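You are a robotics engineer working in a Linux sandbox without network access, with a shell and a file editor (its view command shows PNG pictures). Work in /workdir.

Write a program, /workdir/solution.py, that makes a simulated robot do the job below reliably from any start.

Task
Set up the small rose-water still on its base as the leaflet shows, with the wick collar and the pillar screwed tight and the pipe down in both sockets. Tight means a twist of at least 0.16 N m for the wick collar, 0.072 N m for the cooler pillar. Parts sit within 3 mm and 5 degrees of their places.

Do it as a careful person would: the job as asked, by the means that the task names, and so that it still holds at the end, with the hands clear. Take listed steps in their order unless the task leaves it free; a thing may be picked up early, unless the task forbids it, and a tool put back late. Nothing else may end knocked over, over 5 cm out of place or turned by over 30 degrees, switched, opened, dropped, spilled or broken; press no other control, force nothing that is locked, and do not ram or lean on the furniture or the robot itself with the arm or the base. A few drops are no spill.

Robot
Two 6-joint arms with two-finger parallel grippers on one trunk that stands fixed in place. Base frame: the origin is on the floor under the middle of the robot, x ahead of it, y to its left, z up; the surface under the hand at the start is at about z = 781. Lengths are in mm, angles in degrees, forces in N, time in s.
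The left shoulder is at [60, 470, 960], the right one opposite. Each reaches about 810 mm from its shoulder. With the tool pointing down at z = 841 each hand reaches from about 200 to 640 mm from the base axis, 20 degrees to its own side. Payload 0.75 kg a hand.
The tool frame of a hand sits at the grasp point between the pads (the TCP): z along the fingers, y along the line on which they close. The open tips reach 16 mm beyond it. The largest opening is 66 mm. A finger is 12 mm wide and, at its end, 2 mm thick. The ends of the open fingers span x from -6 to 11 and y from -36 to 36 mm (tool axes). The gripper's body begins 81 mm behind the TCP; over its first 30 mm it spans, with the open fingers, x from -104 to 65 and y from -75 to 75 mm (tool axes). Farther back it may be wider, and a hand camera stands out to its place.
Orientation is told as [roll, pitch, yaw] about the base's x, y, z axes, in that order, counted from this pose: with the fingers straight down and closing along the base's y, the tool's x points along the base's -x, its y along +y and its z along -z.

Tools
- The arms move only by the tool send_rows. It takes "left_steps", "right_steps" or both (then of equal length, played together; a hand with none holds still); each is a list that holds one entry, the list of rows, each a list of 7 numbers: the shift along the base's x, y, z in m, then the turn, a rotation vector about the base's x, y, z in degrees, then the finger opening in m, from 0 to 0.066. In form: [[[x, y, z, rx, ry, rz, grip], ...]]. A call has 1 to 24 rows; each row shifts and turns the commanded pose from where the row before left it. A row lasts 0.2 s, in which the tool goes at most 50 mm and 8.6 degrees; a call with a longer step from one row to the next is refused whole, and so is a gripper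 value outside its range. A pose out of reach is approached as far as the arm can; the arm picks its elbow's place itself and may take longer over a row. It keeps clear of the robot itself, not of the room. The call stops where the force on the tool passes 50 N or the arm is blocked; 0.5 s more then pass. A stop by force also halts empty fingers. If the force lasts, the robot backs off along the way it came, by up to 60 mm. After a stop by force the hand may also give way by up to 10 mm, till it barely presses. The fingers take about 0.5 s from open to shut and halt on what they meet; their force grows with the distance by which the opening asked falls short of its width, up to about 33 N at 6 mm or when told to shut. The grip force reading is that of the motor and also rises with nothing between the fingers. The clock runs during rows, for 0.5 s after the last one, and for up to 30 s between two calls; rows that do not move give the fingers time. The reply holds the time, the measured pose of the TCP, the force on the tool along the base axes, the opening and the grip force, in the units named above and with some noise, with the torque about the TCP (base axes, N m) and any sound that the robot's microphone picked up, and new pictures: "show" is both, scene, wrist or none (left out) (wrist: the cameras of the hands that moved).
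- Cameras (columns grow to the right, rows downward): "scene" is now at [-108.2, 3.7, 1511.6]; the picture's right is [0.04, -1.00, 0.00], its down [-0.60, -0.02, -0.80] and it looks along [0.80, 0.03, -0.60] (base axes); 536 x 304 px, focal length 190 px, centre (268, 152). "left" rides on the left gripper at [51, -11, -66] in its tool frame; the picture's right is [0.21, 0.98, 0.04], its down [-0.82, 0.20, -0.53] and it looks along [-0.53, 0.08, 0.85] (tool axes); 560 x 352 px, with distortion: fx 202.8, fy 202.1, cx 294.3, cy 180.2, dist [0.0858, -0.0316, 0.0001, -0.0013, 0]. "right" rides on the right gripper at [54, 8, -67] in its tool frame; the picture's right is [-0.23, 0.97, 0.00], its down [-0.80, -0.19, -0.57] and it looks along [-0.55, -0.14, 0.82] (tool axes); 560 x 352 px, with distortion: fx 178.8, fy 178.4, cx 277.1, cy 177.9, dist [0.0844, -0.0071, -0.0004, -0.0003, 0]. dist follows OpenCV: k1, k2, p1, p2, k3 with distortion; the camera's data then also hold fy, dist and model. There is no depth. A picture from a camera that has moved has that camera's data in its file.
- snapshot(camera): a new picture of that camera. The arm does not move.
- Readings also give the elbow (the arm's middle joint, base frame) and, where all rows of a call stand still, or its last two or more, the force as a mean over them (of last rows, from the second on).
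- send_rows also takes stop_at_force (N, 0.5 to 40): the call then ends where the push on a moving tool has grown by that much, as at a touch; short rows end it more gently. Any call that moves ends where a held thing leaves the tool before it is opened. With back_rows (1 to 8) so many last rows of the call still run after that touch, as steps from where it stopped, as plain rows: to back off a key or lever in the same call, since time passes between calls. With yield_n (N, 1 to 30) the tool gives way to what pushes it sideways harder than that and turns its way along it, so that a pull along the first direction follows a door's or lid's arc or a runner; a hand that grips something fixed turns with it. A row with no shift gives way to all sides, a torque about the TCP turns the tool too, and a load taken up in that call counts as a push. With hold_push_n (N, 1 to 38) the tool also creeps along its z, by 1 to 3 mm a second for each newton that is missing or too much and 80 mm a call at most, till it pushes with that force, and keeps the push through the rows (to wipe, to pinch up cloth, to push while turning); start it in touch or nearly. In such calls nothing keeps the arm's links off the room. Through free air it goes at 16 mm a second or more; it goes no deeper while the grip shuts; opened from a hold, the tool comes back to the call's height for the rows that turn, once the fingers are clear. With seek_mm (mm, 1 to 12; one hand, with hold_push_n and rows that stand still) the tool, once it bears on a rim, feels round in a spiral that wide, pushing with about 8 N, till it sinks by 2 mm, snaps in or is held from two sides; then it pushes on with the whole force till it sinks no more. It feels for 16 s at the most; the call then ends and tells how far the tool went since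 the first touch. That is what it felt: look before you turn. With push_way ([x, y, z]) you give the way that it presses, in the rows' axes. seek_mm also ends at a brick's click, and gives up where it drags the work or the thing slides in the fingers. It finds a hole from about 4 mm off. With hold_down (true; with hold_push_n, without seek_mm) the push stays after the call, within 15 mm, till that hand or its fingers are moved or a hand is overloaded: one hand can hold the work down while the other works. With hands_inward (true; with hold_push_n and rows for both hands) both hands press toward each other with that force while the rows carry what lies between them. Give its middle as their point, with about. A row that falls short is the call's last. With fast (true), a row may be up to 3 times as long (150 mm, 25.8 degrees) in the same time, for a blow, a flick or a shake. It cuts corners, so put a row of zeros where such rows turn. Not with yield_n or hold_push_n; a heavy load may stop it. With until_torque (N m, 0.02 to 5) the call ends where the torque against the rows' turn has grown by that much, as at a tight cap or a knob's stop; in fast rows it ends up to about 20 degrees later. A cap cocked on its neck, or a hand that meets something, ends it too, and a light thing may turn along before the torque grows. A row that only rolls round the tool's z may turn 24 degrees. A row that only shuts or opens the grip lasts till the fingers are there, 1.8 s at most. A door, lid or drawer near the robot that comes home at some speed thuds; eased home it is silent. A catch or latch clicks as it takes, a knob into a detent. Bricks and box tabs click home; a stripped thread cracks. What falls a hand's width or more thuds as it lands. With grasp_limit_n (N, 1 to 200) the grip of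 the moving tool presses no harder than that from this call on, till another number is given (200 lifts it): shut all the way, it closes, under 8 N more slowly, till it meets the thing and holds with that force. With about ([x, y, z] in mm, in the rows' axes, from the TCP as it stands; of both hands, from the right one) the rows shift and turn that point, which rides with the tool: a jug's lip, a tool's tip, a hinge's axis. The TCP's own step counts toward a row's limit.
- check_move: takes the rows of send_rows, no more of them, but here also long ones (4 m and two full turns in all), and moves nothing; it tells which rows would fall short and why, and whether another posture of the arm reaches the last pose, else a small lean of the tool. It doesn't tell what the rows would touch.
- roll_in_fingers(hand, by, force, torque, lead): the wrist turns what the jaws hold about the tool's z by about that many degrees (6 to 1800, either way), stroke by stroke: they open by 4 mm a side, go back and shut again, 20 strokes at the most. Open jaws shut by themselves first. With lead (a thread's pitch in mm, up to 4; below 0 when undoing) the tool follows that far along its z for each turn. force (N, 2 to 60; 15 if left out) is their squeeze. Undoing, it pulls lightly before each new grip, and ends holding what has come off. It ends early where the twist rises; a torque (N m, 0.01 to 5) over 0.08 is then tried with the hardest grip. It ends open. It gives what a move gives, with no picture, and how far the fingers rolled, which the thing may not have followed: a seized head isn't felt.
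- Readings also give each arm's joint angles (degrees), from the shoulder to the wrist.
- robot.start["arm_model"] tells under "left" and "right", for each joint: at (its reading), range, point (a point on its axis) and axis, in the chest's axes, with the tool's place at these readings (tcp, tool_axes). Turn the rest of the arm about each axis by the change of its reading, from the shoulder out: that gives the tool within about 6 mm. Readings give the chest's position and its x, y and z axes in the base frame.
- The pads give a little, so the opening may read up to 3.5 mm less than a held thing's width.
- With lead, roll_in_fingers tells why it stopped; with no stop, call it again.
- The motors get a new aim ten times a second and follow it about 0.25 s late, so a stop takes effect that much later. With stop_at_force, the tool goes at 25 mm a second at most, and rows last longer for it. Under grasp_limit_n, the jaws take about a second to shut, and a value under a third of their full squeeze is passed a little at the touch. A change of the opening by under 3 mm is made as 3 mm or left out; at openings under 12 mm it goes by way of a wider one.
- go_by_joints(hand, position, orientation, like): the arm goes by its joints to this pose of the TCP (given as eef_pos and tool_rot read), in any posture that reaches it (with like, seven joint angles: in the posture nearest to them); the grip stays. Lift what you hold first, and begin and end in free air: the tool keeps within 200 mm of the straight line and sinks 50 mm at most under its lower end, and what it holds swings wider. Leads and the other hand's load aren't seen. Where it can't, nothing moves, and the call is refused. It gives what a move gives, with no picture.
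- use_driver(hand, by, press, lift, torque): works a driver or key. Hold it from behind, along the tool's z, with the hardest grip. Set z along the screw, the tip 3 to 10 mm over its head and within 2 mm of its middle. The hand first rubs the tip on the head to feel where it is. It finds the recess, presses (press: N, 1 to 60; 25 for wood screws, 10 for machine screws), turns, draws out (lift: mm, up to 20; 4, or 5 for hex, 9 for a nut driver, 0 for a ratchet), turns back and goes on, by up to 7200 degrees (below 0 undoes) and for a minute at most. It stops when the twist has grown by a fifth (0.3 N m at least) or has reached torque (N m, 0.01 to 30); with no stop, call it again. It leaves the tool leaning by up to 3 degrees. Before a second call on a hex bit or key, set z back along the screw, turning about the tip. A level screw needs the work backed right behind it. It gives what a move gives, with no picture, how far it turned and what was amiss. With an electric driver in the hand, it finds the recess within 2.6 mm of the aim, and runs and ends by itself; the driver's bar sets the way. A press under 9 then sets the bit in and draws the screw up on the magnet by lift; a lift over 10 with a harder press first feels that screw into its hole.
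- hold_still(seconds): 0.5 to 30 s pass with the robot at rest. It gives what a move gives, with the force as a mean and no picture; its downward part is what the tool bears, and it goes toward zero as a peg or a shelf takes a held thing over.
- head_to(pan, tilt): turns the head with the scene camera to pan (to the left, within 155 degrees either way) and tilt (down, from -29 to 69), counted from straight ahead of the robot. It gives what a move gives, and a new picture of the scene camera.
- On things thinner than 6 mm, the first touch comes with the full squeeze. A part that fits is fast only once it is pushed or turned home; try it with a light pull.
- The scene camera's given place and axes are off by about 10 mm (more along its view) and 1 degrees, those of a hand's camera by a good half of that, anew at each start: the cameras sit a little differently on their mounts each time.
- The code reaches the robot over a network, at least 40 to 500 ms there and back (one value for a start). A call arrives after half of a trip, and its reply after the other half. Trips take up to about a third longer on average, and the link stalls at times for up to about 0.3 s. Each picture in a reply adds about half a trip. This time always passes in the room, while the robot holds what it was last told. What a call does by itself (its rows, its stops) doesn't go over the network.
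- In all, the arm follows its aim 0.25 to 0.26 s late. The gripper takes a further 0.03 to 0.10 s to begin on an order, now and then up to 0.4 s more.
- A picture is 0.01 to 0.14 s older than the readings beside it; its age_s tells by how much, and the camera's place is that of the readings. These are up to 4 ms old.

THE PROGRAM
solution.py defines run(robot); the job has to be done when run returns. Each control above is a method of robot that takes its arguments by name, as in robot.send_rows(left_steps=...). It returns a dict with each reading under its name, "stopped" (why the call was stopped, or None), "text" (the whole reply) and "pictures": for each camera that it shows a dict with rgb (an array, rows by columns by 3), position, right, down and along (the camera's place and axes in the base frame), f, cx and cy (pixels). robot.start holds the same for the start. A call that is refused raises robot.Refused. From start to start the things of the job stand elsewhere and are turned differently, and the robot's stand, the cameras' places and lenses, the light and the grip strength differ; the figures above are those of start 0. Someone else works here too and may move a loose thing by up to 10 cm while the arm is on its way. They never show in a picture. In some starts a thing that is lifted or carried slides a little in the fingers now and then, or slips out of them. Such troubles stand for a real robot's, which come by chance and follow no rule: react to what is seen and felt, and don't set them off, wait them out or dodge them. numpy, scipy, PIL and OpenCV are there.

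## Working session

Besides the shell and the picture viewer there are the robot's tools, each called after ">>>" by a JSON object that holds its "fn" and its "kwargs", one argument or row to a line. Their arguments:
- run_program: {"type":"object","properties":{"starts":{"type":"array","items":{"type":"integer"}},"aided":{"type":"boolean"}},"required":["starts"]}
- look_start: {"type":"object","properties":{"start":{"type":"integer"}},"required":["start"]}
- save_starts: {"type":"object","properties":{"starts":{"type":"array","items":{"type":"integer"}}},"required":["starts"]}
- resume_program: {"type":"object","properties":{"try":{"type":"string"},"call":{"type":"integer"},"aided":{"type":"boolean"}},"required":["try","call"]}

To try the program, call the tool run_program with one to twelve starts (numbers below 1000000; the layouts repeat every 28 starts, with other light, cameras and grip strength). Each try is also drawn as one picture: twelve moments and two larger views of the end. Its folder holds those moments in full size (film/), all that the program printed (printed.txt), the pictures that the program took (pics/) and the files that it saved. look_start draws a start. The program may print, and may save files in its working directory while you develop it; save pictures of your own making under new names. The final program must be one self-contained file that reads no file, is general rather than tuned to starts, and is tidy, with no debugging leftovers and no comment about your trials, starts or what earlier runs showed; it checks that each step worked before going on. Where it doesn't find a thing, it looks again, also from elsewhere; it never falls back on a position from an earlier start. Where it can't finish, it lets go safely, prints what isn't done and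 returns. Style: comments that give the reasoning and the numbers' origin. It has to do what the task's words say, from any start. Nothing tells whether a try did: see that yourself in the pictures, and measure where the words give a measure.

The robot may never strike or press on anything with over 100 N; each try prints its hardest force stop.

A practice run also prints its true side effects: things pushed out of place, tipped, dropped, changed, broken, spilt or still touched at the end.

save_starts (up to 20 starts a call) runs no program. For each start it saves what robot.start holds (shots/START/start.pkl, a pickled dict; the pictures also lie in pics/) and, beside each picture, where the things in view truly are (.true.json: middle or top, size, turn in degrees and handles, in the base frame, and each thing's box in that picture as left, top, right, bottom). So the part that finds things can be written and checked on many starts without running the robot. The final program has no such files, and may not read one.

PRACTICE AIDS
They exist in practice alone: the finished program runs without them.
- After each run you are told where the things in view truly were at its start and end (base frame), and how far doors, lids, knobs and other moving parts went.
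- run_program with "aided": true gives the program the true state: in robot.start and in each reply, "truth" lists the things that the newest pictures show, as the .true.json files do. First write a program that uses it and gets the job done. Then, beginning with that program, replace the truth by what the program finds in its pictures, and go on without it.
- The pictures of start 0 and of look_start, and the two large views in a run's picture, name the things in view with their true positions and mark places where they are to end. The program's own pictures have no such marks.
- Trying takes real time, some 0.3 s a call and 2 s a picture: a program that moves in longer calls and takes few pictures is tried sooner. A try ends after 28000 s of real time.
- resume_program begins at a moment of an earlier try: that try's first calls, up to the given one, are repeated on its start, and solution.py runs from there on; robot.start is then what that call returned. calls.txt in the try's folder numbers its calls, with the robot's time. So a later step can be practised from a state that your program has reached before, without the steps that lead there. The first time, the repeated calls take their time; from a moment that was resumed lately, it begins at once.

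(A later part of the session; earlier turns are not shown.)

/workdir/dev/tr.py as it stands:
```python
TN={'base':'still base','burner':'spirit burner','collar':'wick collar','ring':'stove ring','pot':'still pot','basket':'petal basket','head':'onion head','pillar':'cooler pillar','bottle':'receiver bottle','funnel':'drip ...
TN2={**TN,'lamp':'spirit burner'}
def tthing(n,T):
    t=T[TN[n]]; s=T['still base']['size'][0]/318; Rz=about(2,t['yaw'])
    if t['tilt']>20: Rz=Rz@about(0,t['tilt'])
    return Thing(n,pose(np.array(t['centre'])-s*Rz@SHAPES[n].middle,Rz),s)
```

```bash
cd /workdir && cat src/h_plan.py src/i_handling.py dev/xl.py dev/x12.py
```

```text
# ======================================================================================
# Planning holds
# ======================================================================================

BEARINGS = np.arange(0.0, 360.0, 10.0)
SLACK = 14.0        # how much wider than a part the fingers open round it
HANDOVER = 14.0     # what passing a part to the other hand costs, in the units of strain()


class Grip:
    """A round section of a part that the pads can take: its width, the height down to which the fingertips
    may go, and how far they pass its axis. The frame's z is the section's axis."""

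    def __init__(self, width, low, beyond, frame=np.eye(4), aside=0.0, tilts=(0, 70), cost=0.0):
        self.width, self.low, self.beyond, self.frame, self.aside, self.cost = width, low, beyond, frame, aside, cost
        self.tilts = np.outer([1, -1], np.arange(tilts[0], tilts[1] + 1, 5.0)).ravel()

    def tools(self, scale):
        """The tool's poses in the part's frame, for each tilt all the bearings."""
        bearing, tilt = (x.ravel() for x in np.meshgrid(BEARINGS, self.tilts))
        lean = np.radians(np.abs(tilt))
        height = scale * self.low + np.maximum(self.beyond * np.cos(lean) + 3.5 * np.sin(lean), 5)    # tips are 7 wide
        return (pose(scale * self.frame[:3, 3], self.frame[:3, :3] @ about(2, bearing))
                @ pose(np.multiply.outer(height, UP) + [0, scale * self.aside, 0], about(1, -tilt) @ TOOL_DOWN)
                @ pose(self.beyond * UP - np.where(tilt[:, None] == 0, PAD * UP, PAD)))


UPSIDE_DOWN = pose(rot=about(0, 180))
GRIPS = {
    "burner": [Grip(50, 10.5, 9, tilts=(0, 90)), Grip(50, -15, 9, UPSIDE_DOWN, tilts=(55, 90)),
               Grip(28.6, 28, 8, cost=3)],       # its neck, or later the collar on it
    "collar": [Grip(28.6, 2.5, 8), Grip(28.6, -11, 8, UPSIDE_DOWN)],
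    "ring": [Grip(4, low, 10, frame, side * 46.8, (0, 60), cost)
             for side in (-1, 1) for low, frame, cost in ((51, np.eye(4), 0), (57, np.eye(4), 3), (-15, UPSIDE_DOWN, 0))],
    "pot": [Grip(56, 69.5, 10, tilts=(0, 80))],
    "basket": [Grip(11.2, 47, 8), Grip(41.4, -20, 8, UPSIDE_DOWN, tilts=(50, 90), cost=3)],
    "head": [Grip(21.4, 65.5, 10), Grip(45.4, -8.5, 6, UPSIDE_DOWN, cost=5)],
    "pillar": [Grip(16.6, 100, 12, tilts=(0, 90)), Grip(16.6, 60, 12, tilts=(50, 90))],
    "bottle": [Grip(40, 24, 11, tilts=(0, 90)), Grip(21, 61, 9, cost=4), Grip(40, -20, 11, UPSIDE_DOWN)],
    "funnel": [Grip(41.4, 28, 9, tilts=(0, 90)), Grip(11.8, -14, 8, UPSIDE_DOWN, tilts=(0, 80))],
    "drum": [Grip(21.4, 73, 9), Grip(56, 40, 12, tilts=(0, 90), cost=2)],
    "pipe": [Grip(17.4, along - 5, 10, pose([0, 0, PIPE_HEIGHT], about(1, 90)), tilts=(40, 140), cost=abs(along - 3) / 4)
             for along in (3, -17, 17)],
}
ROUND = set(GRIPS) - {"drum", "pipe"}


def strain(q):
    """How awkward a posture is: a stretched elbow, a straight or twisted wrist and joints near their ends count."""
    over = np.maximum(np.stack([52 - q[..., 2], 35 - q[..., 4], q[..., 4] - 105, q[..., 1] - 55,
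                                (np.abs(q[..., 3]) - 25) / 4, (np.abs(q[..., 5]) - 60) / 8], -1), 0)
    return np.where(within_limits(q), (over ** 2).sum(-1) / 60, np.inf)


def stand_off(tool, distance=55.0, rise=0.5):
    return moved(tool, distance * unit(rise * UP - tool[..., :3, 2]))


def swung(tool, pivot, angles, pitch=0.0):
    """The tool's poses as it screws about an upright axis."""
    return pose(pivot + np.multiply.outer(angles, UP) * pitch / 360, about(2, angles)) @ pose(-pivot) @ tool


def tool_costs(room, tools, widths, lift=0.0, rise=0.5):
    """The cost of each pose of a tool that has to open there, draw back, and go straight up by `lift`."""
    q = room.arm.joints_for(np.stack([tools, moved(tools, lift * UP), stand_off(tools, rise=rise)]))
    # The camera sees what is under a thing only from the lower side of a leaning hand.
    costs = strain(q[:2]).mean(0) + np.where(within_limits(q[2]), 8 * np.maximum(tools[:, 2, 0], 0), np.inf)
    for width in np.unique(widths):
        some = np.nonzero(np.isfinite(costs) & (widths == width))[0]
        if len(some):
            balls = tool_balls(min(width + SLACK, FULL_OPENING))
            body, tips = (room.clearance(q[::2, some], part, 15).min(0)
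                          for part in (balls[balls[:, 2] < -10], balls[balls[:, 2] >= -10]))
            costs[some] += np.where((body > 3) & (tips > 0.5), (15 - body) ** 2 / 12 + np.maximum(5 - tips, 0), np.inf)
    return costs


class Holds:
    """All ways to hold one thing, as flat arrays: the tool's pose in its frame, the width, a cost.
    If a hand has the thing already, that hold comes first."""

    def __init__(self, thing, holder=None):
        self.thing = thing
        kinds = [(grip.tools(thing.scale), grip.width * thing.scale, grip.cost) for grip in GRIPS[thing.name]]
        if holder:
            kinds.insert(0, (swung(holder.hold, np.zeros(3), BEARINGS), holder.gap, 0.0))
        skin, costs = cKDTree(thing.scale * thing.shape.skin), []
        for tools, width, cost in kinds:
            # The thing may touch the hand nowhere but at the pads.
            balls = tool_balls(width + 6)
            touch = skin.query(transform(tools, balls[:, :3]), distance_upper_bound=50)[0] < balls[:, 3]
            costs.append(np.where(touch.any(1), np.inf, cost + 2 * (1 - tools[:, 2, 2] ** 2)))
        if holder:
            costs[0][:] = 0
        self.tools, self.cost = np.vstack([kind[0] for kind in kinds]), np.concatenate(costs)
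        self.widths = np.concatenate([np.full(len(tools), width) for tools, width, _ in kinds])

    def costs_at(self, room, frame, lift, any_bearing=False):
        costs = tool_costs(room, frame @ self.tools, self.widths, lift)
        return np.repeat(costs.reshape(-1, len(BEARINGS)).min(1), len(BEARINGS)) if any_bearing else costs

    def hand_balls(self, index):
        """The hand at these holds, with its fingers both shut and open."""
        widths, kind = np.unique(self.widths[index], return_inverse=True)
        balls = np.array([np.vstack([tool_balls(width), tool_balls(width + SLACK)[len(HAND_BALLS):]]) for width in widths])
        return transform(self.tools[index], balls[kind, :, :3]), balls[0, :, 3]

    def chain(self, take, put, rng):
        """The cheapest sequence of (arm, hold) from taking the thing to putting it, with up to two handovers.
        `take` and `put` give each arm's cost for each hold."""
        best, lowest = None, np.inf
        for count in (1, 2, 3):
            for arm in take:
                arms = [arm, arm.other, arm][:count]
                costs = np.tile(self.cost, (count, 1))
                costs[0] += take[arm]
                costs[-1] += put[arms[-1]] + (count - 1) * HANDOVER
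                if costs.min(1).sum() >= lowest or any(arm.load not in (None, self.thing) for arm in arms):
                    continue
                odds = np.exp((costs.min(1, keepdims=True) - costs) / 8)
                tries = np.array([rng.choice(len(row), 150000, p=row / row.sum()) for row in odds])
                apart = angle_between(self.tools[tries[1:], :3, 2], self.tools[tries[:-1], :3, 2])
                totals = np.take_along_axis(costs, tries, 1).sum(0) + np.maximum(120 - apart, 0).sum(0) / 4
                for some in np.split(np.argsort(totals + rng.uniform(0, 4, len(totals)))[:20000], 100):
                    if totals[some].mean() + 5 > lowest:
                        break
                    for first, second in zip(tries[:, some], tries[1:, some]):
                        gap = ball_gap(self.hand_balls(first), self.hand_balls(second))
                        totals[some] += np.where(gap > 4, np.maximum(12 - gap, 0), np.inf)
                    if totals[some].min() < lowest:
                        best, lowest = list(zip(arms, tries[:, some[totals[some].argmin()]])), totals[some].min()
        if best is None:
            raise Failure(f"no hand can bring the {self.thing.name} to its place")
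        dbg(self.thing.name, round(lowest, 1), [(a.hand, round(self.widths[i]), round(angle_between(self.tools[i][:3, 2], -UP))) for a, i in best])
        return best


def meeting_place(scene, giver, given, wanted, width, lean, rng):
    """A frame in the air for a thing, leaning by `lean` at the most, in which the giver's tool can have the pose
    `given` on it and the other arm's all the poses `wanted`. It is low and over the table, in case of a slip."""
    count = 8000
    spots = rng.uniform([scene.front, -130, scene.table + 70], [scene.front + 130, 130, scene.table + 330], (count, 3))
    tilts = np.degrees(np.arccos(rng.uniform(np.cos(np.radians(lean)), 1, count)))
    rots = about(2, rng.uniform(0, 360, count)) @ about(1, tilts) @ about(2, rng.uniform(0, 360, count))
    frames = pose(spots, rots) @ pose(-given[:3, 3])
    pairs = [(giver, given)] + [(giver.other, tool) for tool in wanted]
    costs = (spots[:, 2] - scene.table) / 60 + tilts / 60
    some = np.argsort(costs + sum(strain(arm.joints_for(frames @ tool)) for arm, tool in pairs))[:400]
    frames, costs = frames[some], costs[some]
    for arm, tool in pairs:
        room = Room(scene, arm, giver.load, PARKED)
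        costs += tool_costs(room, frames @ tool, width, rise=0)
        alive = np.isfinite(costs)
        balls = np.vstack([tool_balls(width), load_balls(giver.load, giver.load.frame @ tool)])
        if alive.any():
            costs[alive] += 40 - room.clearance(arm.joints_for(frames[alive] @ tool), balls, 40)
    if not np.isfinite(costs).any():
        raise Failure("the hands can meet nowhere")
    dbg("  meet", costs.min().round(1), spots[some][costs.argmin()].round(), tilts[some][costs.argmin()].round())
    return frames[costs.argmin()]


def best_stroke(costs):
    """For each row of holds the run of bearings that gives the longest clockwise stroke for its strain.
    Returns, by the hold that a stroke starts at, its price and its length."""
    rows, spans = costs.reshape(-1, len(BEARINGS)), np.arange(2, 25)
    worst = np.maximum.accumulate([np.roll(rows, k, 1).ravel() for k in range(spans[-1] + 1)])
    prices = worst[spans] + 150 / spans[:, None]
    return prices.min(0), BEARINGS[spans[prices.argmin(0)]]
# ======================================================================================
# Handling the parts
# ======================================================================================

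class Handler:
    def __init__(self, rig, scene):
        self.rig, self.scene, self.rng = rig, scene, np.random.default_rng(0)

    def travel(self, arm, goal):
        q = arm.joints_for(goal) if goal.ndim == 2 else goal
        if np.abs(q - arm.wanted).max() < 0.1:
            return
        path = arm.sweep(Room(self.scene, arm).route(q), 0.7 if arm.load else 0.9)
        arm.trim *= 0.3
        if not arm.follow(path, free=goal.ndim == 2, rest=1):
            raise Failure(f"the {arm.hand} arm was stopped on its way")
        if np.abs(arm.q - arm.aim)[3:].max() > 1:
            dbg("   anchor", arm.q - arm.aim)
            arm.trim *= 0
            arm.anchor(arm.aim)

    def refit(self, thing, view, spread=(2, 2, 0)):
        before = thing.frame
        r = fit(thing, [view], [*spread, 0, 0, 0 if thing.name in ROUND and abs(before[2, 2]) > 0.9 else 1.5, 0], self.scene.others(thing))
        dbg("   refit", thing.name, np.round(r, 2), difference(thing.frame, before).round(1))
        return r

    def refit_load(self, arm, view):
        thing, before = arm.load, arm.load.local
        pinch = transform(arm.hold, (PAD - 8 * UP)[None])[0] / thing.scale
        r = fit(thing, [view], [1.0, 0.4, 1.0, 1, 2.5, 1, 0], self.scene.others(thing), pinch, arm.tool[:3, :3], 4)
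        dbg("   inhand", thing.name, np.round(r, 2), difference(thing.local, before).round(1))
        return r

    def reach(self, arm, thing, hold, width, rise=0.5):
        """Put the open fingers round a thing."""
        arm.opening = min(width + SLACK + 6, FULL_OPENING)
        self.travel(arm, stand_off(thing.frame @ hold, rise=rise))
        self.refit(thing, self.rig.snapshot(arm.hand), (2, 2, 1))
        arm.opening = min(width + SLACK, FULL_OPENING)
        arm.glide(stand_off(thing.frame @ hold, 28, rise))
        self.refit(thing, self.rig.snapshot(arm.hand), (2, 2, 1))
        for distance in (16, 8, 3, 0):
            arm.glide(stand_off(thing.frame @ hold, distance, rise), 4)
        dbg("   approach", difference(arm.tool, thing.frame @ hold).round(1))

    def grasp(self, arm, thing, hold, width, rise=0.5):
        self.reach(arm, thing, hold, width, rise)
        arm.grip(0, grasp_limit_n=200)
        thing.ride_on(arm)
        thing.local[1, 3] -= (thing.local @ hold)[1, 3]
        arm.load = thing
        dbg("   grip", arm.gap, round(width, 1), arm.reading("grip_force"), difference(arm.hold, hold).round(1))

    def release(self, arm, rise=0.5):
        arm.glide(arm.tool, free=False)
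        if arm.load and arm.load.carrier is arm:
            arm.load.ride_on(None)
        arm.load = None
        arm.grip(arm.gap + SLACK)
        arm.glide(stand_off(arm.tool, rise=rise), 6, free=False)

    def fetch(self, thing, put):
        """Get the thing into a hand, in a hold for which put(holds, room) gives a low cost."""
        scene, arms = self.scene, self.rig.arms.values()
        holder = next((arm for arm in arms if arm.load is thing), None)
        holds, rooms = Holds(thing, holder), {arm: Room(scene, arm, thing, PARKED if arm.other.load in (None, thing) else None) for arm in arms}
        if holder:
            take = {arm: np.full(len(holds.cost), np.inf) for arm in arms}
            take[holder][0] = 0
        else:
            take = {arm: holds.costs_at(rooms[arm], thing.frame, 30) for arm in arms}
        chain = holds.chain(take, {arm: put(holds, rooms[arm]) for arm in arms}, self.rng)
        arm, index = chain[0]
        self.travel(arm.other, PARKED) if not arm.other.load else None
        if not holder:
            self.grasp(arm, thing, holds.tools[index], holds.widths[index])
            arm.glide(moved(arm.tool, 40 * UP), 5, free=False)
            self.refit_load(arm, self.rig.snapshot(arm.hand))
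        for arm, index in chain[1:]:
            giver, tool, width = arm.other, holds.tools[index], holds.widths[index]
            lean = 35 if thing.name in ("burner", "lamp", "pot", "basket") and thing.frame[2, 2] > 0.75 else 180
            self.travel(giver, meeting_place(scene, giver, giver.hold, [tool], width, lean, self.rng) @ giver.hold)
            self.refit_load(giver, self.rig.snapshot(giver.hand))
            self.grasp(arm, thing, tool, width, rise=0)
            self.release(giver, rise=0)
            self.travel(giver, PARKED)
            self.refit_load(arm, self.rig.snapshot(arm.hand))
        return arm

    def lower(self, arm, seat, depth):
        """Line the load up just above its seat's mouth and let it down till it stops. Returns its height over the seat."""
        thing = arm.load

        def tool_at(height):
            return seat @ pose(height * UP) @ arm.hold

        def off():
            return (inverse(seat) @ thing.frame)[:3, 3]

        for height in (8, 5, 3.5, 2.5, 2, 1.5, 1):
            arm.glide(tool_at(min(depth + height, off()[2])), 3)
            dbg("   above", height, (off() - depth * UP).round(1), angle_between(thing.frame[:3, 2], seat[:3, 2]).round(1))
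            if off()[2] < depth + 3.5 and norm(off()[:2]) < 0.75:
                break
        aim, stalls = off()[2], 0
        while off()[2] > 0.8 and stalls < 2:
            before = off()[2]
            aim -= 1.5 if stalls else np.clip(aim / 3, 2, 3 if aim > depth - 3 else 8)
            arm.glide(tool_at(aim), 2, free=False)
            stalls = stalls + 1 if before - off()[2] < 0.5 and off()[2] - aim > 2.5 else 0
            dbg("   down", round(aim, 1), off().round(1), arm.reading("contact_force"))
        return off()[2]

    def present(self, arm, seat, depth, parent):
        """Bring the load over its seat, and look at both."""
        local = inverse(parent.frame) @ seat
        self.travel(arm, seat @ pose((depth + 45) * UP) @ arm.hold)
        view = self.rig.snapshot(arm.hand)
        self.refit(parent, view)
        seat = parent.frame @ local
        self.refit_load(arm, view)
        arm.glide(seat @ pose((depth + 14) * UP) @ arm.hold, 7)
        view = self.rig.snapshot(arm.hand)
        self.refit(parent, view)
        self.refit_load(arm, view)
        return parent.frame @ local

    def place(self, name):
        scene, thing, parent = self.scene, self.scene.things[name], self.scene.things[SEATS[name].parent]
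        seat, depth = scene.seat(name), SEATS[name].depth * thing.scale
        arm = self.fetch(thing, lambda holds, room: holds.costs_at(room, seat, depth + 30, name in ROUND))
        if name in ROUND:
            seats = swung(seat, seat[:3, 3], np.arange(0.0, 360, 5))
            seat = seats[tool_costs(Room(scene, arm), seats @ arm.hold, arm.gap, depth + 45).argmin()]
        self.lower(arm, self.present(arm, seat, depth, parent), depth)
        return arm

    def twist(self, arm, seat, angle, step=6, **options):
        """Turn the hand clockwise about a seat's axis, following the thread down. Returns how far it got."""
        start = inverse(seat) @ true_tool(arm.hand, arm.errors, arm.wanted)
        angles = np.linspace(0, -angle, int(abs(angle) / step) + 2)[1:]
        path = arm.joints_for(seat @ swung(start, np.zeros(3), angles, 2.0))
        if arm.follow(path, free=False, **options):
            return angle
        return -angles[np.abs(path - arm.q).max(1).argmin()]
exec(open('/workdir/dev/tr.py').read())
def extra(r): return {k:v for k,v in r.items() if not k.startswith(('left_','right_','chest','head','right joints','left joints')) and k in('sound','sounds','stopped') and v}
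def boot(robot):
    rig=Rig(robot); sc=Scene(); H=Handler(rig,sc)
    if robot.start['time_s']>1:
        import glob
        for f in sorted(glob.glob('/workdir/runs/*/st_*.pkl'))[::-1]:
            S=pickle.load(open(f,'rb'))
            if abs(S['t']-robot.start['time_s'])<8 and all(norm(np.array(S['p'][h])-robot.start[h+'_eef_pos'])<8 for h in HANDS): break
        else: raise Exception('no state')
        dbg('resumed',f); sc.table,sc.front=S['table']; sc.things={n:Thing(n,*v[:2]) for n,v in S['things'].items()}; robot.n=int(f[-8:-4])
        for h,a in rig.arms.items(): a.__dict__.update(S[h]); a.load=sc.things.get(a.load); a.drag=np.r_[a.drag[:3],.5,.5,.5]; a.trim=np.c_[a.trim,np.zeros((2,3))][:,:6]
        [t.ride_on({**sc.things,**rig.arms}.get(S['things'][n][2])) for n,t in sc.things.items()]
        robot.truth={**S['truth'],**robot.truth}; pickle.dump(({h:a.errors for h,a in rig.arms.items()},[]),open('cal.pkl','wb'))
        return H
    views=survey(rig); errs,cnt=calibrate(views)
    pickle.dump((errs,[v.frame for v in views]),open('cal.pkl','wb'))
    for h,a in rig.arms.items(): a.errors=errs[h]; a.anchor(PARKED)
    sc.things={n:tthing(n,robot.truth) for n in TN}
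    for t in sc.things.values():
        g=np.vstack([square(14,2)+z*UP for z in (-6,-3,0,3,6)]); e,l=evidence_at(t,views[:-1],g,count=60); t.frame=moved(t.frame,g[e.argmax()])
        dbg(t.name,g[e.argmax()],np.round(fit(t,views[:-1],[2,2,2,0,0,0 if t.name in ROUND else 2,0],sc.others(t)),2))
    sc.table=sc.things['base'].frame[2,3]; sc.front=min(t.middle[0] for t in sc.things.values())+20
    return H
def save(H,tag):
    rig,sc=H.rig,H.scene; robot=rig.robot
    S=dict(t=rig.reply['time_s'],p={h:rig.reply[h+'_eef_pos'] for h in HANDS},table=(sc.table,sc.front),things={n:(t.frame,t.scale,t.carrier and (t.carrier.name if isinstance(t.carrier,Thing) else t.carrier.hand)) for n,t in sc.things.items()},truth=robot.truth)
    for h,a in rig.arms.items(): S[h]={k:(v.name if k=='load' and v else v) for k,v in a.__dict__.items() if k!='rig'}
    pickle.dump(S,open(f'st_{robot.n:04d}.pkl','wb')); dbg('== state',tag,'call',robot.n,'t',S['t'])
def tr(H,*names,cam='scene'):
    if cam: H.rig.call('snapshot',camera=cam)
    for n in names:
        t=H.rig.robot.truth[TN2[n]]; dbg('  TRUE',n,t['centre'],'yaw',t['yaw'],'tilt',t['tilt'],'foot',t['foot_top_z'][0],'est-true',(H.scene.things[n].middle-t['centre']).round(1))
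def step(H,n):
    a=H.place(n); t=a.load; tr(H,n,cam=a.hand); H.release(a); t.ride_on(H.scene.things[SEATS[n].parent]); S=H.scene.seat(n)
    t.frame=pose(np.r_[t.frame[:2,3],S[2,3]],about(2,heading(t.frame[:3,0]))); v=H.rig.snapshot(a.hand); H.refit(t,v); tr(H,n,SEATS[n].parent,cam=None); save(H,n)
def rep(H,a,tag,n='collar',p='burner'):
    T=H.rig.robot.truth; c=T[TN[n]]; b=T[TN[p]]
    dbg(tag,'yaw',c['yaw'],b['yaw'],'rel',wrap(c['yaw']-b['yaw']),'d',np.subtract(c['centre'],b['centre']),'tilt',c['tilt'],b['tilt'],'F',a.reading('contact_force'),'T',a.reading('ft_torque'),'off',difference(a.tool,true_tool(a.hand,a.errors,a.wanted)).round(1),a.gap,extra(H.rig.reply))
def screw(H,t,arms,rise,force,torque,n=40):
    sc=H.scene; p=SEATS[t.name].parent; C=Holds(t); plans=[]
    for a in arms:
        room=Room(sc,a,t,None if a.other.load else PARKED)
        price,span=best_stroke(np.maximum(*[tool_costs(room,F@C.tools,C.widths,rise=rise) for F in (t.frame,t.frame@pose(-6*UP))])+C.cost*(1 if rise else 20)); i=price.argmin(); plans.append((price[i],i,span[i],a))
    price,i,span,a=min(plans,key=lambda x:x[0]); hold=C.tools[i]; dbg('screw',a.hand,price.round(1),span,angle_between(hold[:3,2],-UP).round(),hold[2,3])
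    H.reach(a,t,hold,C.widths[i],rise); tot=0
    for k in range(n):
        a.grip(0,grasp_limit_n=force); F=t.frame
        got=H.twist(a,F,span,8,show='wrist',until_torque=torque); tot+=got; rep(H,a,f'turn {tot:.0f}',t.name,p)
        t.frame=t.frame@pose(-got/180*UP)
        if got<span or H.rig.reply['stopped']: dbg(H.rig.reply['text'][:300]); break
        a.opening=C.widths[i]+SLACK; a.follow(a.joints_for(t.frame@swung(hold,np.zeros(3),np.r_[-got,-got,np.linspace(-got,0,int(got/8)+2)])),free=False)
        if rise: H.refit(sc.things[p],H.rig.snapshot(a.hand))
        for _ in range(4):
            g=t.frame@hold; a.glide(g); d=difference(a.tool,g)
            if norm(d[:3]*[1,1,.5])<1.3: break
        dbg('   back',_,d.round(1))
    return a
def collar_on(H):
    sc=H.scene; b,c=sc.things['burner'],sc.things['collar']
    a=min(H.rig.arms.values(),key=lambda a:norm(c.middle-shoulder(a.hand))); h=a.other
    def only(arm,width,tilt):
        return lambda holds,room: np.where((room.arm is arm)&(holds.widths>width),(angle_between(holds.tools[:,:3,2],-UP)-tilt)**2/40,np.inf)
    H.fetch(b,only(h,40,105))
    axial=pose((b.scale*33+18)*UP,about(2,heading(h.hold[:3,2]))@TOOL_DOWN)
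    F=meeting_place(sc,h,h.hold,swung(axial,np.zeros(3),np.array([90.,180,-90])),30,30,H.rng)
    H.travel(h,F@h.hold); H.refit_load(h,H.rig.snapshot(h.hand)); H.fetch(c,only(a,20,0))
    seats=b.frame@pose(b.scale*33*UP,about(2,BEARINGS)); price,span=best_stroke(tool_costs(Room(sc,a),seats@a.hold,a.gap,rise=0)); i=price.argmin(); dbg('first',price[i],span[i])
    seat=H.present(a,seats[i],2,b); tr(H,'collar','burner',cam=None); H.lower(a,seat,2); tr(H,'collar','burner',cam=a.hand)
    got=H.twist(a,seat,span[i],show='both',until_torque=.15); rep(H,a,f'turn {got}'); c.ride_on(b); H.release(a,0)
def run(robot):
    robot=Rec(robot); H=boot(robot); sc=H.scene; B=sc.things['base']; a=H.rig.arms['right']; L=a.other; t=a.load
    best=None; rng=np.random.default_rng(0); br=View('left',robot.snapshot(camera='left')|{k:v for k,v in H.rig.reply.items() if k!='pictures'}).bracket
    eye=B.at([-20,-150,240]); d=unit(B.at([0,0,200])-eye); x=unit(np.cross(d,UP)); cams=pose(eye,turn(rng.normal(0,12,(3000,3)))@np.c_[x,np.cross(d,x),d]@about(2,rng.uniform(0,360,3000))); tools=cams@inverse(br)
    c=tool_costs(Room(sc,L),tools,60.)+angle_between(cams[:,:3,2],d)/3; dbg(c.min()); L.opening=66; H.travel(L,tools[c.argmin()])
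    tr(H,'pipe','drum',cam='left')
    S=sc.seat('pipe')
    for k in range(12):
        off=(inverse(S)@t.frame)[:3,3]; a.glide(S@pose(max(off[2]-2,-5)*UP)@a.hold,2,rest=2) if k else a.glide(moved(a.tool,2*UP))
        dbg((inverse(S)@t.frame)[:3,3].round(1),a.reading('contact_force')); tr(H,'pipe',cam='left')
        if a.reading('contact_force')[2]>14: break
    H.release(a); tr(H,'pipe','drum','head',cam='left')
```

```bash
cd /workdir && cat dev/env.py dev/rec.py dev/build.py dev/det1.py dev/pics.py dev/feas.py dev/feas3.py dev/tab.py dev/tr.py; ls runs; head -c 3500 dev/tab.txt
```

```text
import sys,glob,pickle,time,json,os
sys.path.insert(0,'/workdir/dev')
for _f in sorted(glob.glob('/workdir/src/*.py')): exec(compile(open(_f).read(),_f,'exec'))
from mont import mont
np.set_printoptions(linewidth=200,suppress=True,precision=2)
def load(d):
    L=[]; f=open(d+'/log.pkl','rb')
    while True:
        try: L.append(pickle.load(f))
        except Exception: return L
def truths(L):
    T={}
    for _,_,r in L:
        for t in r.get('truth') or []: T[t['name']]=t
    return T
def dbg(*a): print(*a)
def mkview(n,r,errs,state=None):
    if state is not None: r=dict(state,pictures=r['pictures'])
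    v=View(n,r)
    if n in HANDS: v.tool,v.frame=v.placed(errs[n])
    return v
def plane(v,o,ex,ey,xr,yr,z=4,grid=10):
    X,Y=np.meshgrid(np.arange(xr[0],xr[1],1/z),np.arange(yr[1],yr[0],-1/z))
    im=cv2.remap(v.rgb[...,::-1],v.pixels(o+X[...,None]*ex+Y[...,None]*ey).astype(np.float32),None,cv2.INTER_CUBIC)
    if grid:
        for x in range(int(np.ceil(xr[0]/grid))*grid,int(xr[1]),grid):
            for y in range(int(np.ceil(yr[0]/grid))*grid,int(yr[1]),grid):
                c=(int((x-xr[0])*z),int((yr[1]-y)*z)); cv2.drawMarker(im,c,(255,255,0) if x and y else (0,0,255),0,9 if x%50==0 and y%50==0 else 3)
    return im
exec(open('/workdir/dev/tr.py').read())
def overlay(v,ts,half,z,others=(),c=None):
    ts=ts if isinstance(ts,list) else [ts]
    c=ts[0].middle if c is None else c; d=unit(c-v.eye); ex=unit(np.cross(d,UP)); ey=np.cross(ex,d); im=plane(v,c,ex,ey,(-half,half),(-half,half),z,0)
    for k,t in enumerate(ts):
        p=t.at(visible_outline(t,v,[o for o in [*ts,*others] if o is not t])[0])-v.eye; p=p[p@d>1]; p=p*(norm(c-v.eye)/(p@d))[:,None]
        for x,y in zip(p@ex,p@ey): cv2.circle(im,(int((x+half)*z*4),int((half-y)*z*4)),3,[(255,255,0),(0,255,0),(255,0,255)][k%3],-1,cv2.LINE_AA,2)
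    return im
def survey_of(d):
    """calibrated survey views of a run (cached), with its truth"""
    d=sorted(glob.glob(f'/workdir/runs/{d.replace("s","*_start")}'))[-1]; L=load(d); T=truths(L[:13]); views=[]
    for name,a,r in L[1:13]: views+=[View(n,r) for n in r['pictures']]
    if not os.path.exists(d+'/cal2.pkl'):
        r=calibrate(views); pickle.dump((*r,[v.frame for v in views]),open(d+'/cal2.pkl','wb'))
    errs,marks,cnt,fr=pickle.load(open(d+'/cal2.pkl','rb'))
    for v,f in zip(views,fr):
        v.frame=f
        if v.name in HANDS: v.tool=v.placed(errs[v.name])[0]
    return [v for v in views if v.name in HANDS],errs,T,marks,cnt
def state(d,n=None):
    d=sorted(glob.glob(f'/workdir/runs/{d.replace("s","*_start")}'))[-1]; f=sorted(glob.glob(d+'/st_*.pkl'))[-1] if n is None else f'{d}/st_{n:04d}.pkl'; S=pickle.load(open(f,'rb')); L=load(d)
    class Rb: start={}
    for _,_,r in L:
        if r.get('time_s',0)<=S['t']: Rb.start={**Rb.start,**r}
    rig=Rig(Rb); sc=Scene(); sc.table,sc.front=S['table']; sc.things={n:Thing(n,*v[:2]) for n,v in S['things'].items()}
    for h,a in rig.arms.items(): a.__dict__.update(S[h]); a.load=sc.things.get(a.load)
    [t.ride_on({**sc.things,**rig.arms}.get(S['things'][n][2])) for n,t in sc.things.items()]
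    return rig,sc,L
# ---- dev only: recorder
import pickle, time, sys, os
np.set_printoptions(linewidth=200, suppress=True, precision=2)
class Rec:
    def __init__(s, robot):
        s.r = robot; s.start = robot.start; s.Refused = robot.Refused
        s.f = open('log.pkl', 'wb'); s.n = 0; s.put('start', {}, robot.start)
        s.truth = {}; s.see(robot.start)
    def see(s, r):
        for t in r.get('truth') or []: s.truth[t['name']] = t
    def put(s, name, a, r):
        pickle.dump((name, a, r), s.f); s.f.flush()
    def __getattr__(s, name):
        def f(**a):
            r = getattr(s.r, name)(**a); s.n += 1; s.put(name, a, r); s.see(r); return r
        return f
_dbg = open('dbg.txt', 'w')
def dbg(*a): print(*a, file=_dbg, flush=True)
import sys,glob
parts=[open(f).read().rstrip('\n') for f in sorted(glob.glob('/workdir/src/*.py'))]
for f in sys.argv[1:]: parts.append(open(f'/workdir/dev/{f}.py').read().rstrip('\n'))
src='\n\n\n'.join(parts)+'\n'; compile(src,'solution.py','exec')
open('/workdir/solution.py','w').write(src)
from env import *
import env
for r in sys.argv[1:]:
    views,errs,T,m,cnt=survey_of(r); sc=Scene(); t0=time.time(); log=[]; env.dbg=lambda *a: log.append(a)
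    try: sc.explore(views,m)
    except Failure as e: print(r,e,*log[-7:],sep='\n'); continue
    b=tthing('base',T); print(r,round(time.time()-t0),'s scale',round(sc.scale,3),round(b.scale,3),'tries',len(log),'boards',[(2*s.half).round() for s in sc.boards],[T[n]['size'][:2] for n in('still pot board','still cooler board')],'clutter',len(sc.clutter))
    d0=sc.things['base'].middle-b.middle; last={a[1]:a for a in log}
    print('   ',' '.join(f"{n[:3]} {norm(t.middle-tthing(n,T).middle-d0):.0f}mm {last[n][4][0]:.2f}/{last[n][5]:.2f}"+(f" {norm(difference(t.frame,tthing(n,T).frame)[3:]):.0f}d" if not t.shape.round else '')+';' for n,t in sc.things.items()))
    for a in log:
        if a is not last[a[1]] and a[1]!='ring' and a[4][0]>.18: print('      rej',*a[1:])
from env import *
ims=[];lab=[]
for a in sys.argv[2:]:
    r0,k=a.split(':'); r=sorted(glob.glob(f'/workdir/runs/{r0.replace("s","*_start")}'))[-1]; L=load(r)
    for p in k.split(','):
        if p[0]=='f':
            i=cv2.imread(glob.glob(f'{r}/film/{int(p[1:]):02d}_*.png')[0]); ims.append(cv2.resize(i,None,fx=352/i.shape[0],fy=352/i.shape[0])); lab.append(r0+':'+p)
        else:
            lo,hi=map(int,(p.split('-')*2)[:2])
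            for i in range(lo,min(hi+1,len(L))):
                for n,pc in L[i][2].get('pictures',{}).items():
                    im=np.asarray(pc['rgb'],np.uint8)[...,::-1]; ims.append(np.ascontiguousarray(im if n=='scene' else im[::-1,::-1])); lab.append(f'{r0}:{i}{n[0]}')
if sys.argv[1]=='c': mont([i[130:330,170:390] for i in ims],'/workdir/dev/m1.png',min(4,len(ims)),1.8,lab)
else: mont(ims,'/workdir/dev/m1.png',min(3,len(ims)),float(sys.argv[1]),lab)
from env import *
from tab import truth
class Sc: pass
class Rb: pass
SEAT={'burner':('base',[*BURNER_WELL,12],25),'collar':('burner',[0,0,26.5],22),'ring':('base',[*BURNER_WELL,20],55),'pot':('ring',[0,0,60.7],20),'basket':('pot',[0,0,38],58),'head':('pot',[0,0,75],35),'pillar':('base',[*STUD,20],25),'bottle':('base',[*BOTTLE_WELL,12],25),'funnel':('bottle',[0,0,58.9],28),'drum':('base',[*BOTTLE_WELL,123.7],42),'pipe':('base',[8.5,0,193.5],30)}
def world(s):
    T=truth(s); rb=Rb(); rb.start=pickle.load(open(f'../shots/{s}/start.pkl','rb')); rig=Rig(rb); sc=Sc(); sc.things={n:tthing(n,T) for n in TN if TN[n] in T}; sc.table=T['still base']['foot_top_z'][0]; sc.clutter=np.zeros((0,3)); return rig,sc
if __name__=='__main__':
  for s in range(28):
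    rig,sc=world(s); out=[]; t0=time.time()
    for n,(p,at,lift) in SEAT.items():
        seat=pose(sc.things[p].at(at),sc.things['base'].frame[:3,:3])
        if n not in sc.things: sc.things[n]=Thing(n,seat,sc.things['base'].scale); out.append('?'); continue
        t=sc.things[n]; C=Choices(t); P={};Q={}
        for h,a in rig.arms.items():
            room=Room(sc,a,[t],PARKED); P[h]=C.costs(room,t.frame,30,16); Q[h]=C.costs(room,seat,lift,12)
            if n in ROUND: Q[h]=np.repeat(Q[h].reshape(-1,36).min(1),36)
        h=min(HANDS,key=lambda h:(P[h]+Q[h]).min()); i=(P[h]+Q[h]).argmin(); d=(P[h]+Q[h])[i]; two=min(p.min() for p in P.values())+min(q.min() for q in Q.values())
        out.append(f'{h[0]}{C.tilt[i]:.0f}:{d:.0f}'+(f'/{two:.0f}' if d>two+8 else '')); t.frame=seat
    print(f'{s:2d}',' '.join(f'{o:10s}' for o in out),round(time.time()-t0))
from feas import *
import env
rng=np.random.default_rng(0)
for s in map(int,sys.argv[1:]):
    rig,sc=world(s); out=[]; t0=time.time(); sc.front=min(t.middle[0] for t in sc.things.values())+20
    env.dbg=lambda *a: out.append(f'M{a[1]:.0f}' if 'meet' in a[0] else f'| {a[0][:3]} {a[1]:.0f} '+'>'.join(f'{h[0]}{w}/{t}' for h,w,t in a[2]))
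    for n,(p,at,lift) in SEAT.items():
        seat=pose(sc.things[p].at(at),sc.things['base'].frame[:3,:3])
        if n not in sc.things: sc.things[n]=Thing(n,seat,sc.things['base'].scale); out.append('| ?'); continue
        t=sc.things[n]
        if n!='collar':
          C=Holds(t); R={a:Room(sc,a,t,PARKED) for a in rig.arms.values()}
          try:
            ch=C.chain({a:C.costs_at(r,t.frame,30) for a,r in R.items()},{a:C.costs_at(r,seat,lift,n in ROUND) for a,r in R.items()},rng)
            for (a,i),(b,j) in zip(ch,ch[1:]):
                a.load=t; meeting_place(sc,a,C.tools[i],[C.tools[j]],C.widths[j],180 if n in('funnel','pipe','pillar') else 30,rng); a.load=None
            if len(ch)==1 and float(out[-1].split()[2])<12: out.pop()
          except Failure as e: out.append('| '+str(e))
          for a in R: a.load=None
        t.frame=seat
    print(f'{s:2d}',' '.join(out),round(time.time()-t0),'s',flush=True)
import json,glob,numpy as np,pickle
def truth(s):
    T={}
    for c in ['scene','left','right']:
        for t in json.load(open(f'/workdir/shots/{s}/pics/000_{c}.true.json'))['things']:
            T[t['name']]=t
    return T
if __name__=='__main__':
    names=list(truth(0))
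    for n in names:
        print(n)
        for s in range(28):
            T=truth(s)
            if n not in T: print('  ',s,'--'); continue
            t=T[n]
            b=T.get('still pot board') if n in('spirit burner','stove ring','still pot','petal basket','onion head') else T.get('still cooler board')
            rel=''
            if b and 'board' not in n and n not in('leaflet','still base'):
                a=np.radians(b['yaw']); d=np.array(t['centre'])-b['centre']
                rel=(round(d[0]*np.cos(a)+d[1]*np.sin(a)),round(-d[0]*np.sin(a)+d[1]*np.cos(a)),(t['yaw']-b['yaw']+180)%360-180, t['foot_top_z'][0]-b['foot_top_z'][0])
            print('  ',s,t['centre'],t['size'],t['yaw'],t['tilt'],t['foot_top_z'],rel,{k:v for k,v in t.items() if k not in('name','centre','size','yaw','tilt','foot_top_z','box')})
TN={'base':'still base','burner':'spirit burner','collar':'wick collar','ring':'stove ring','pot':'still pot','basket':'petal basket','head':'onion head','pillar':'cooler pillar','bottle':'receiver bottle','funnel':'drip funnel','drum':'cooler drum','pipe':'swan neck pipe'}
TN2={**TN,'lamp':'spirit burner'}
def tthing(n,T):
    t=T[TN[n]]; s=T['still base']['size'][0]/318; Rz=about(2,t['yaw'])
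    if t['tilt']>20: Rz=Rz@about(0,t['tilt'])
    return Thing(n,pose(np.array(t['centre'])-s*Rz@SHAPES[n].middle,Rz),s)
002_start1
004_start0
005_start1
005_start13
005_start3
005_start8
006_start0
006_start1
006_start7
007_start0
007_start1
007_start2
007_start3
007_start4
007_start7
008_start7
009_start27
009_start7
010_start7
011_start7
012_start0
012_start7
013_start0
013_start7
014_start0
014_start7
015_start7
016_start7
017_start7
018_start7
019_start10
019_start7
020_start7
021_start10
022_start10
022_start7
023_start7
024_start7
025_start7
026_start7
027_start7
028_start7
029_start7
030_start7
still base
   0 [553, -134, 798] [327, 168, 34] -75 0 [781, 815]  {}
   1 [511, -31, 800] [307, 158, 32] -71 0 [784, 815]  {}
   2 [571, 68, 794] [313, 161, 32] -64 0 [778, 810]  {}
   3 [518, 74, 803] [317, 163, 33] -101 0 [786, 819]  {}
   4 [480, -91, 792] [313, 161, 32] -88 0 [776, 808]  {}
   5 [547, 42, 795] [329, 170, 34] -99 0 [778, 812]  {}
   6 [566, -28, 790] [305, 157, 31] -103 0 [774, 806]  {}
   7 [515, -14, 795] [323, 166, 33] -83 0 [778, 811]  {}
   8 [479, 27, 806] [312, 161, 32] -95 0 [790, 822]  {}
   9 [588, 7, 790] [308, 159, 32] -71 0 [774, 806]  {}
   10 [518, 142, 795] [323, 166, 33] -111 0 [778, 812]  {}
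   11 [464, 2, 791] [314, 162, 32] -65 0 [775, 807]  {}
   12 [581, -40, 800] [329, 169, 34] -82 0 [783, 817]  {}
   13 [564, 122, 805] [323, 166, 33] -86 0 [788, 822]  {}
   14 [509, 107, 803] [311, 160, 32] -80 0 [787, 819]  {}
   15 [534, -13, 789] [328, 169, 34] -83 0 [772, 806]  {}
   16 [547, 23, 804] [322, 166, 33] -91 0 [787, 821]  {}
   17 [471, -28, 805] [324, 167, 33] -85 0 [789, 822]  {}
   18 [466, 12, 791] [319, 164, 33] 96 0 [774, 807]  {}
   19 [556, -14, 794] [318, 164, 33] -66 0 [778, 810]  {}
   20 [553, 84, 802] [312, 161, 32] -69 0 [786, 818]  {}
   21 [478, -86, 797] [330, 170, 34] -81 0 [780, 814]  {}
   22 [593, -71, 801] [311, 160, 32] -93 0 [785, 817]  {}
   23 [570, -91, 797] [314, 162, 32] -101 0 [781, 813]  {}
   24 [510, -21, 791] [324, 167, 33] -107 0 [774, 808]  {}
   25 [542, 38, 806] [321, 165, 33] -77 0 [789, 823]  {}
   26 [596, -31, 797] [311, 160, 32] -106 0 [781, 813]  {}
   27 [502, 45, 800] [317, 163, 33] -84 0 [784, 817]  {}
spirit burner
   0 [461, 142, 821] [52, 52, 38] -94 0 [802, 839] (93, -107, -5, 21) {}
   1 [300, 228, 823] [48, 48, 35] -106 0 [805, 840] (52, -128, -22, 21) {}
   2 [604, -314, 818] [49, 49, 36] -12 0 [800, 836] (58, -11, 67, 22) {}
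   3 [329, 317, 826] [50, 50, 36] 108 0 [807, 844] (78, -110, -171, 21) {}
   4 [550, -336, 815] [49, 49, 36] -103 0 [797, 833]  {}
   5 [342, 310, 820] [52, 52, 38] 140 0 [801, 839] (95, -126, -129, 23) {}
   6 [508, 302, 813] [48, 48, 35] -50 0 [796, 831]  {}
   7 [385, 233, 818] [51, 51, 37] -12 0 [800, 837]  {}
   8 [478, 292, 830] [49, 49, 36] 14 0 [812, 848] (71, -6, 109, 22) {}
   9 [389, 226, 814] [49, 49, 36] 97 0 [796, 832] (91, -107, -180, 22) {}
   10 [444, 423, 820] [51, 51, 37] -7 0 [801, 839]  {}
   11 [459, 249, 815] [50, 50, 36] -44 0 [797, 833] (96, -10, 37, 22) {}
   12 [570, 215, 822] [52, 52, 38] -29 0 [803, 841]  {}
   13 [374, 368, 830] [51, 51, 37] 16 0 [811, 848] (58, -110, 102, 23) {}
   14 [396, 338, 828] [49, 49, 36] 137 0 [810, 846] (89, -85, -137, 23) {}
   15 [438, 240, 811] [52, 52, 38] 82 0 [792, 830] (64, -24, 165, 20) {}
   16 [687, -174, 826] [51, 51, 37] -172 0 [808, 845]  {}
   17 [476, -267, 831] [51, 51, 37] -99 0 [812, 849] (84, -23, 176, 23) {}
   18 [479, 305, 813] [50, 50, 37] 93 0 [795, 832] (58, -14, 159, 21) {}
   19 [386, 228, 816] [50, 50, 37] -20 0 [798, 835] (91, -130, 51, 21) {}
   20 [479, 341, 826] [49, 49, 36] -106 0 [808, 844] (68, -18, -45, 22) {}
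   21 [435, -415, 820] [52, 52, 38] -94 0 [801, 839] (58, -8, 85, 21) {}
   22 [595, 195, 825] [49, 49, 36] -100 0 [807, 842]  {}
   23 [513, 147, 823] [50, 50, 36] -55 0 [804, 841]  {}
   24 [515, -288, 817] [51, 51, 37] 36 0 [798, 835] (76, -93, -47, 24) {}
   25 [399, 362, 831] [51, 51, 37] 147 0 [812, 849] (77, -84, -98, 23) {}
   26 [496, 258, 821] [49, 49, 36] -95 0 [804, 839] (92, -103, 6, 23) {}
   27 [402, 263, 
```

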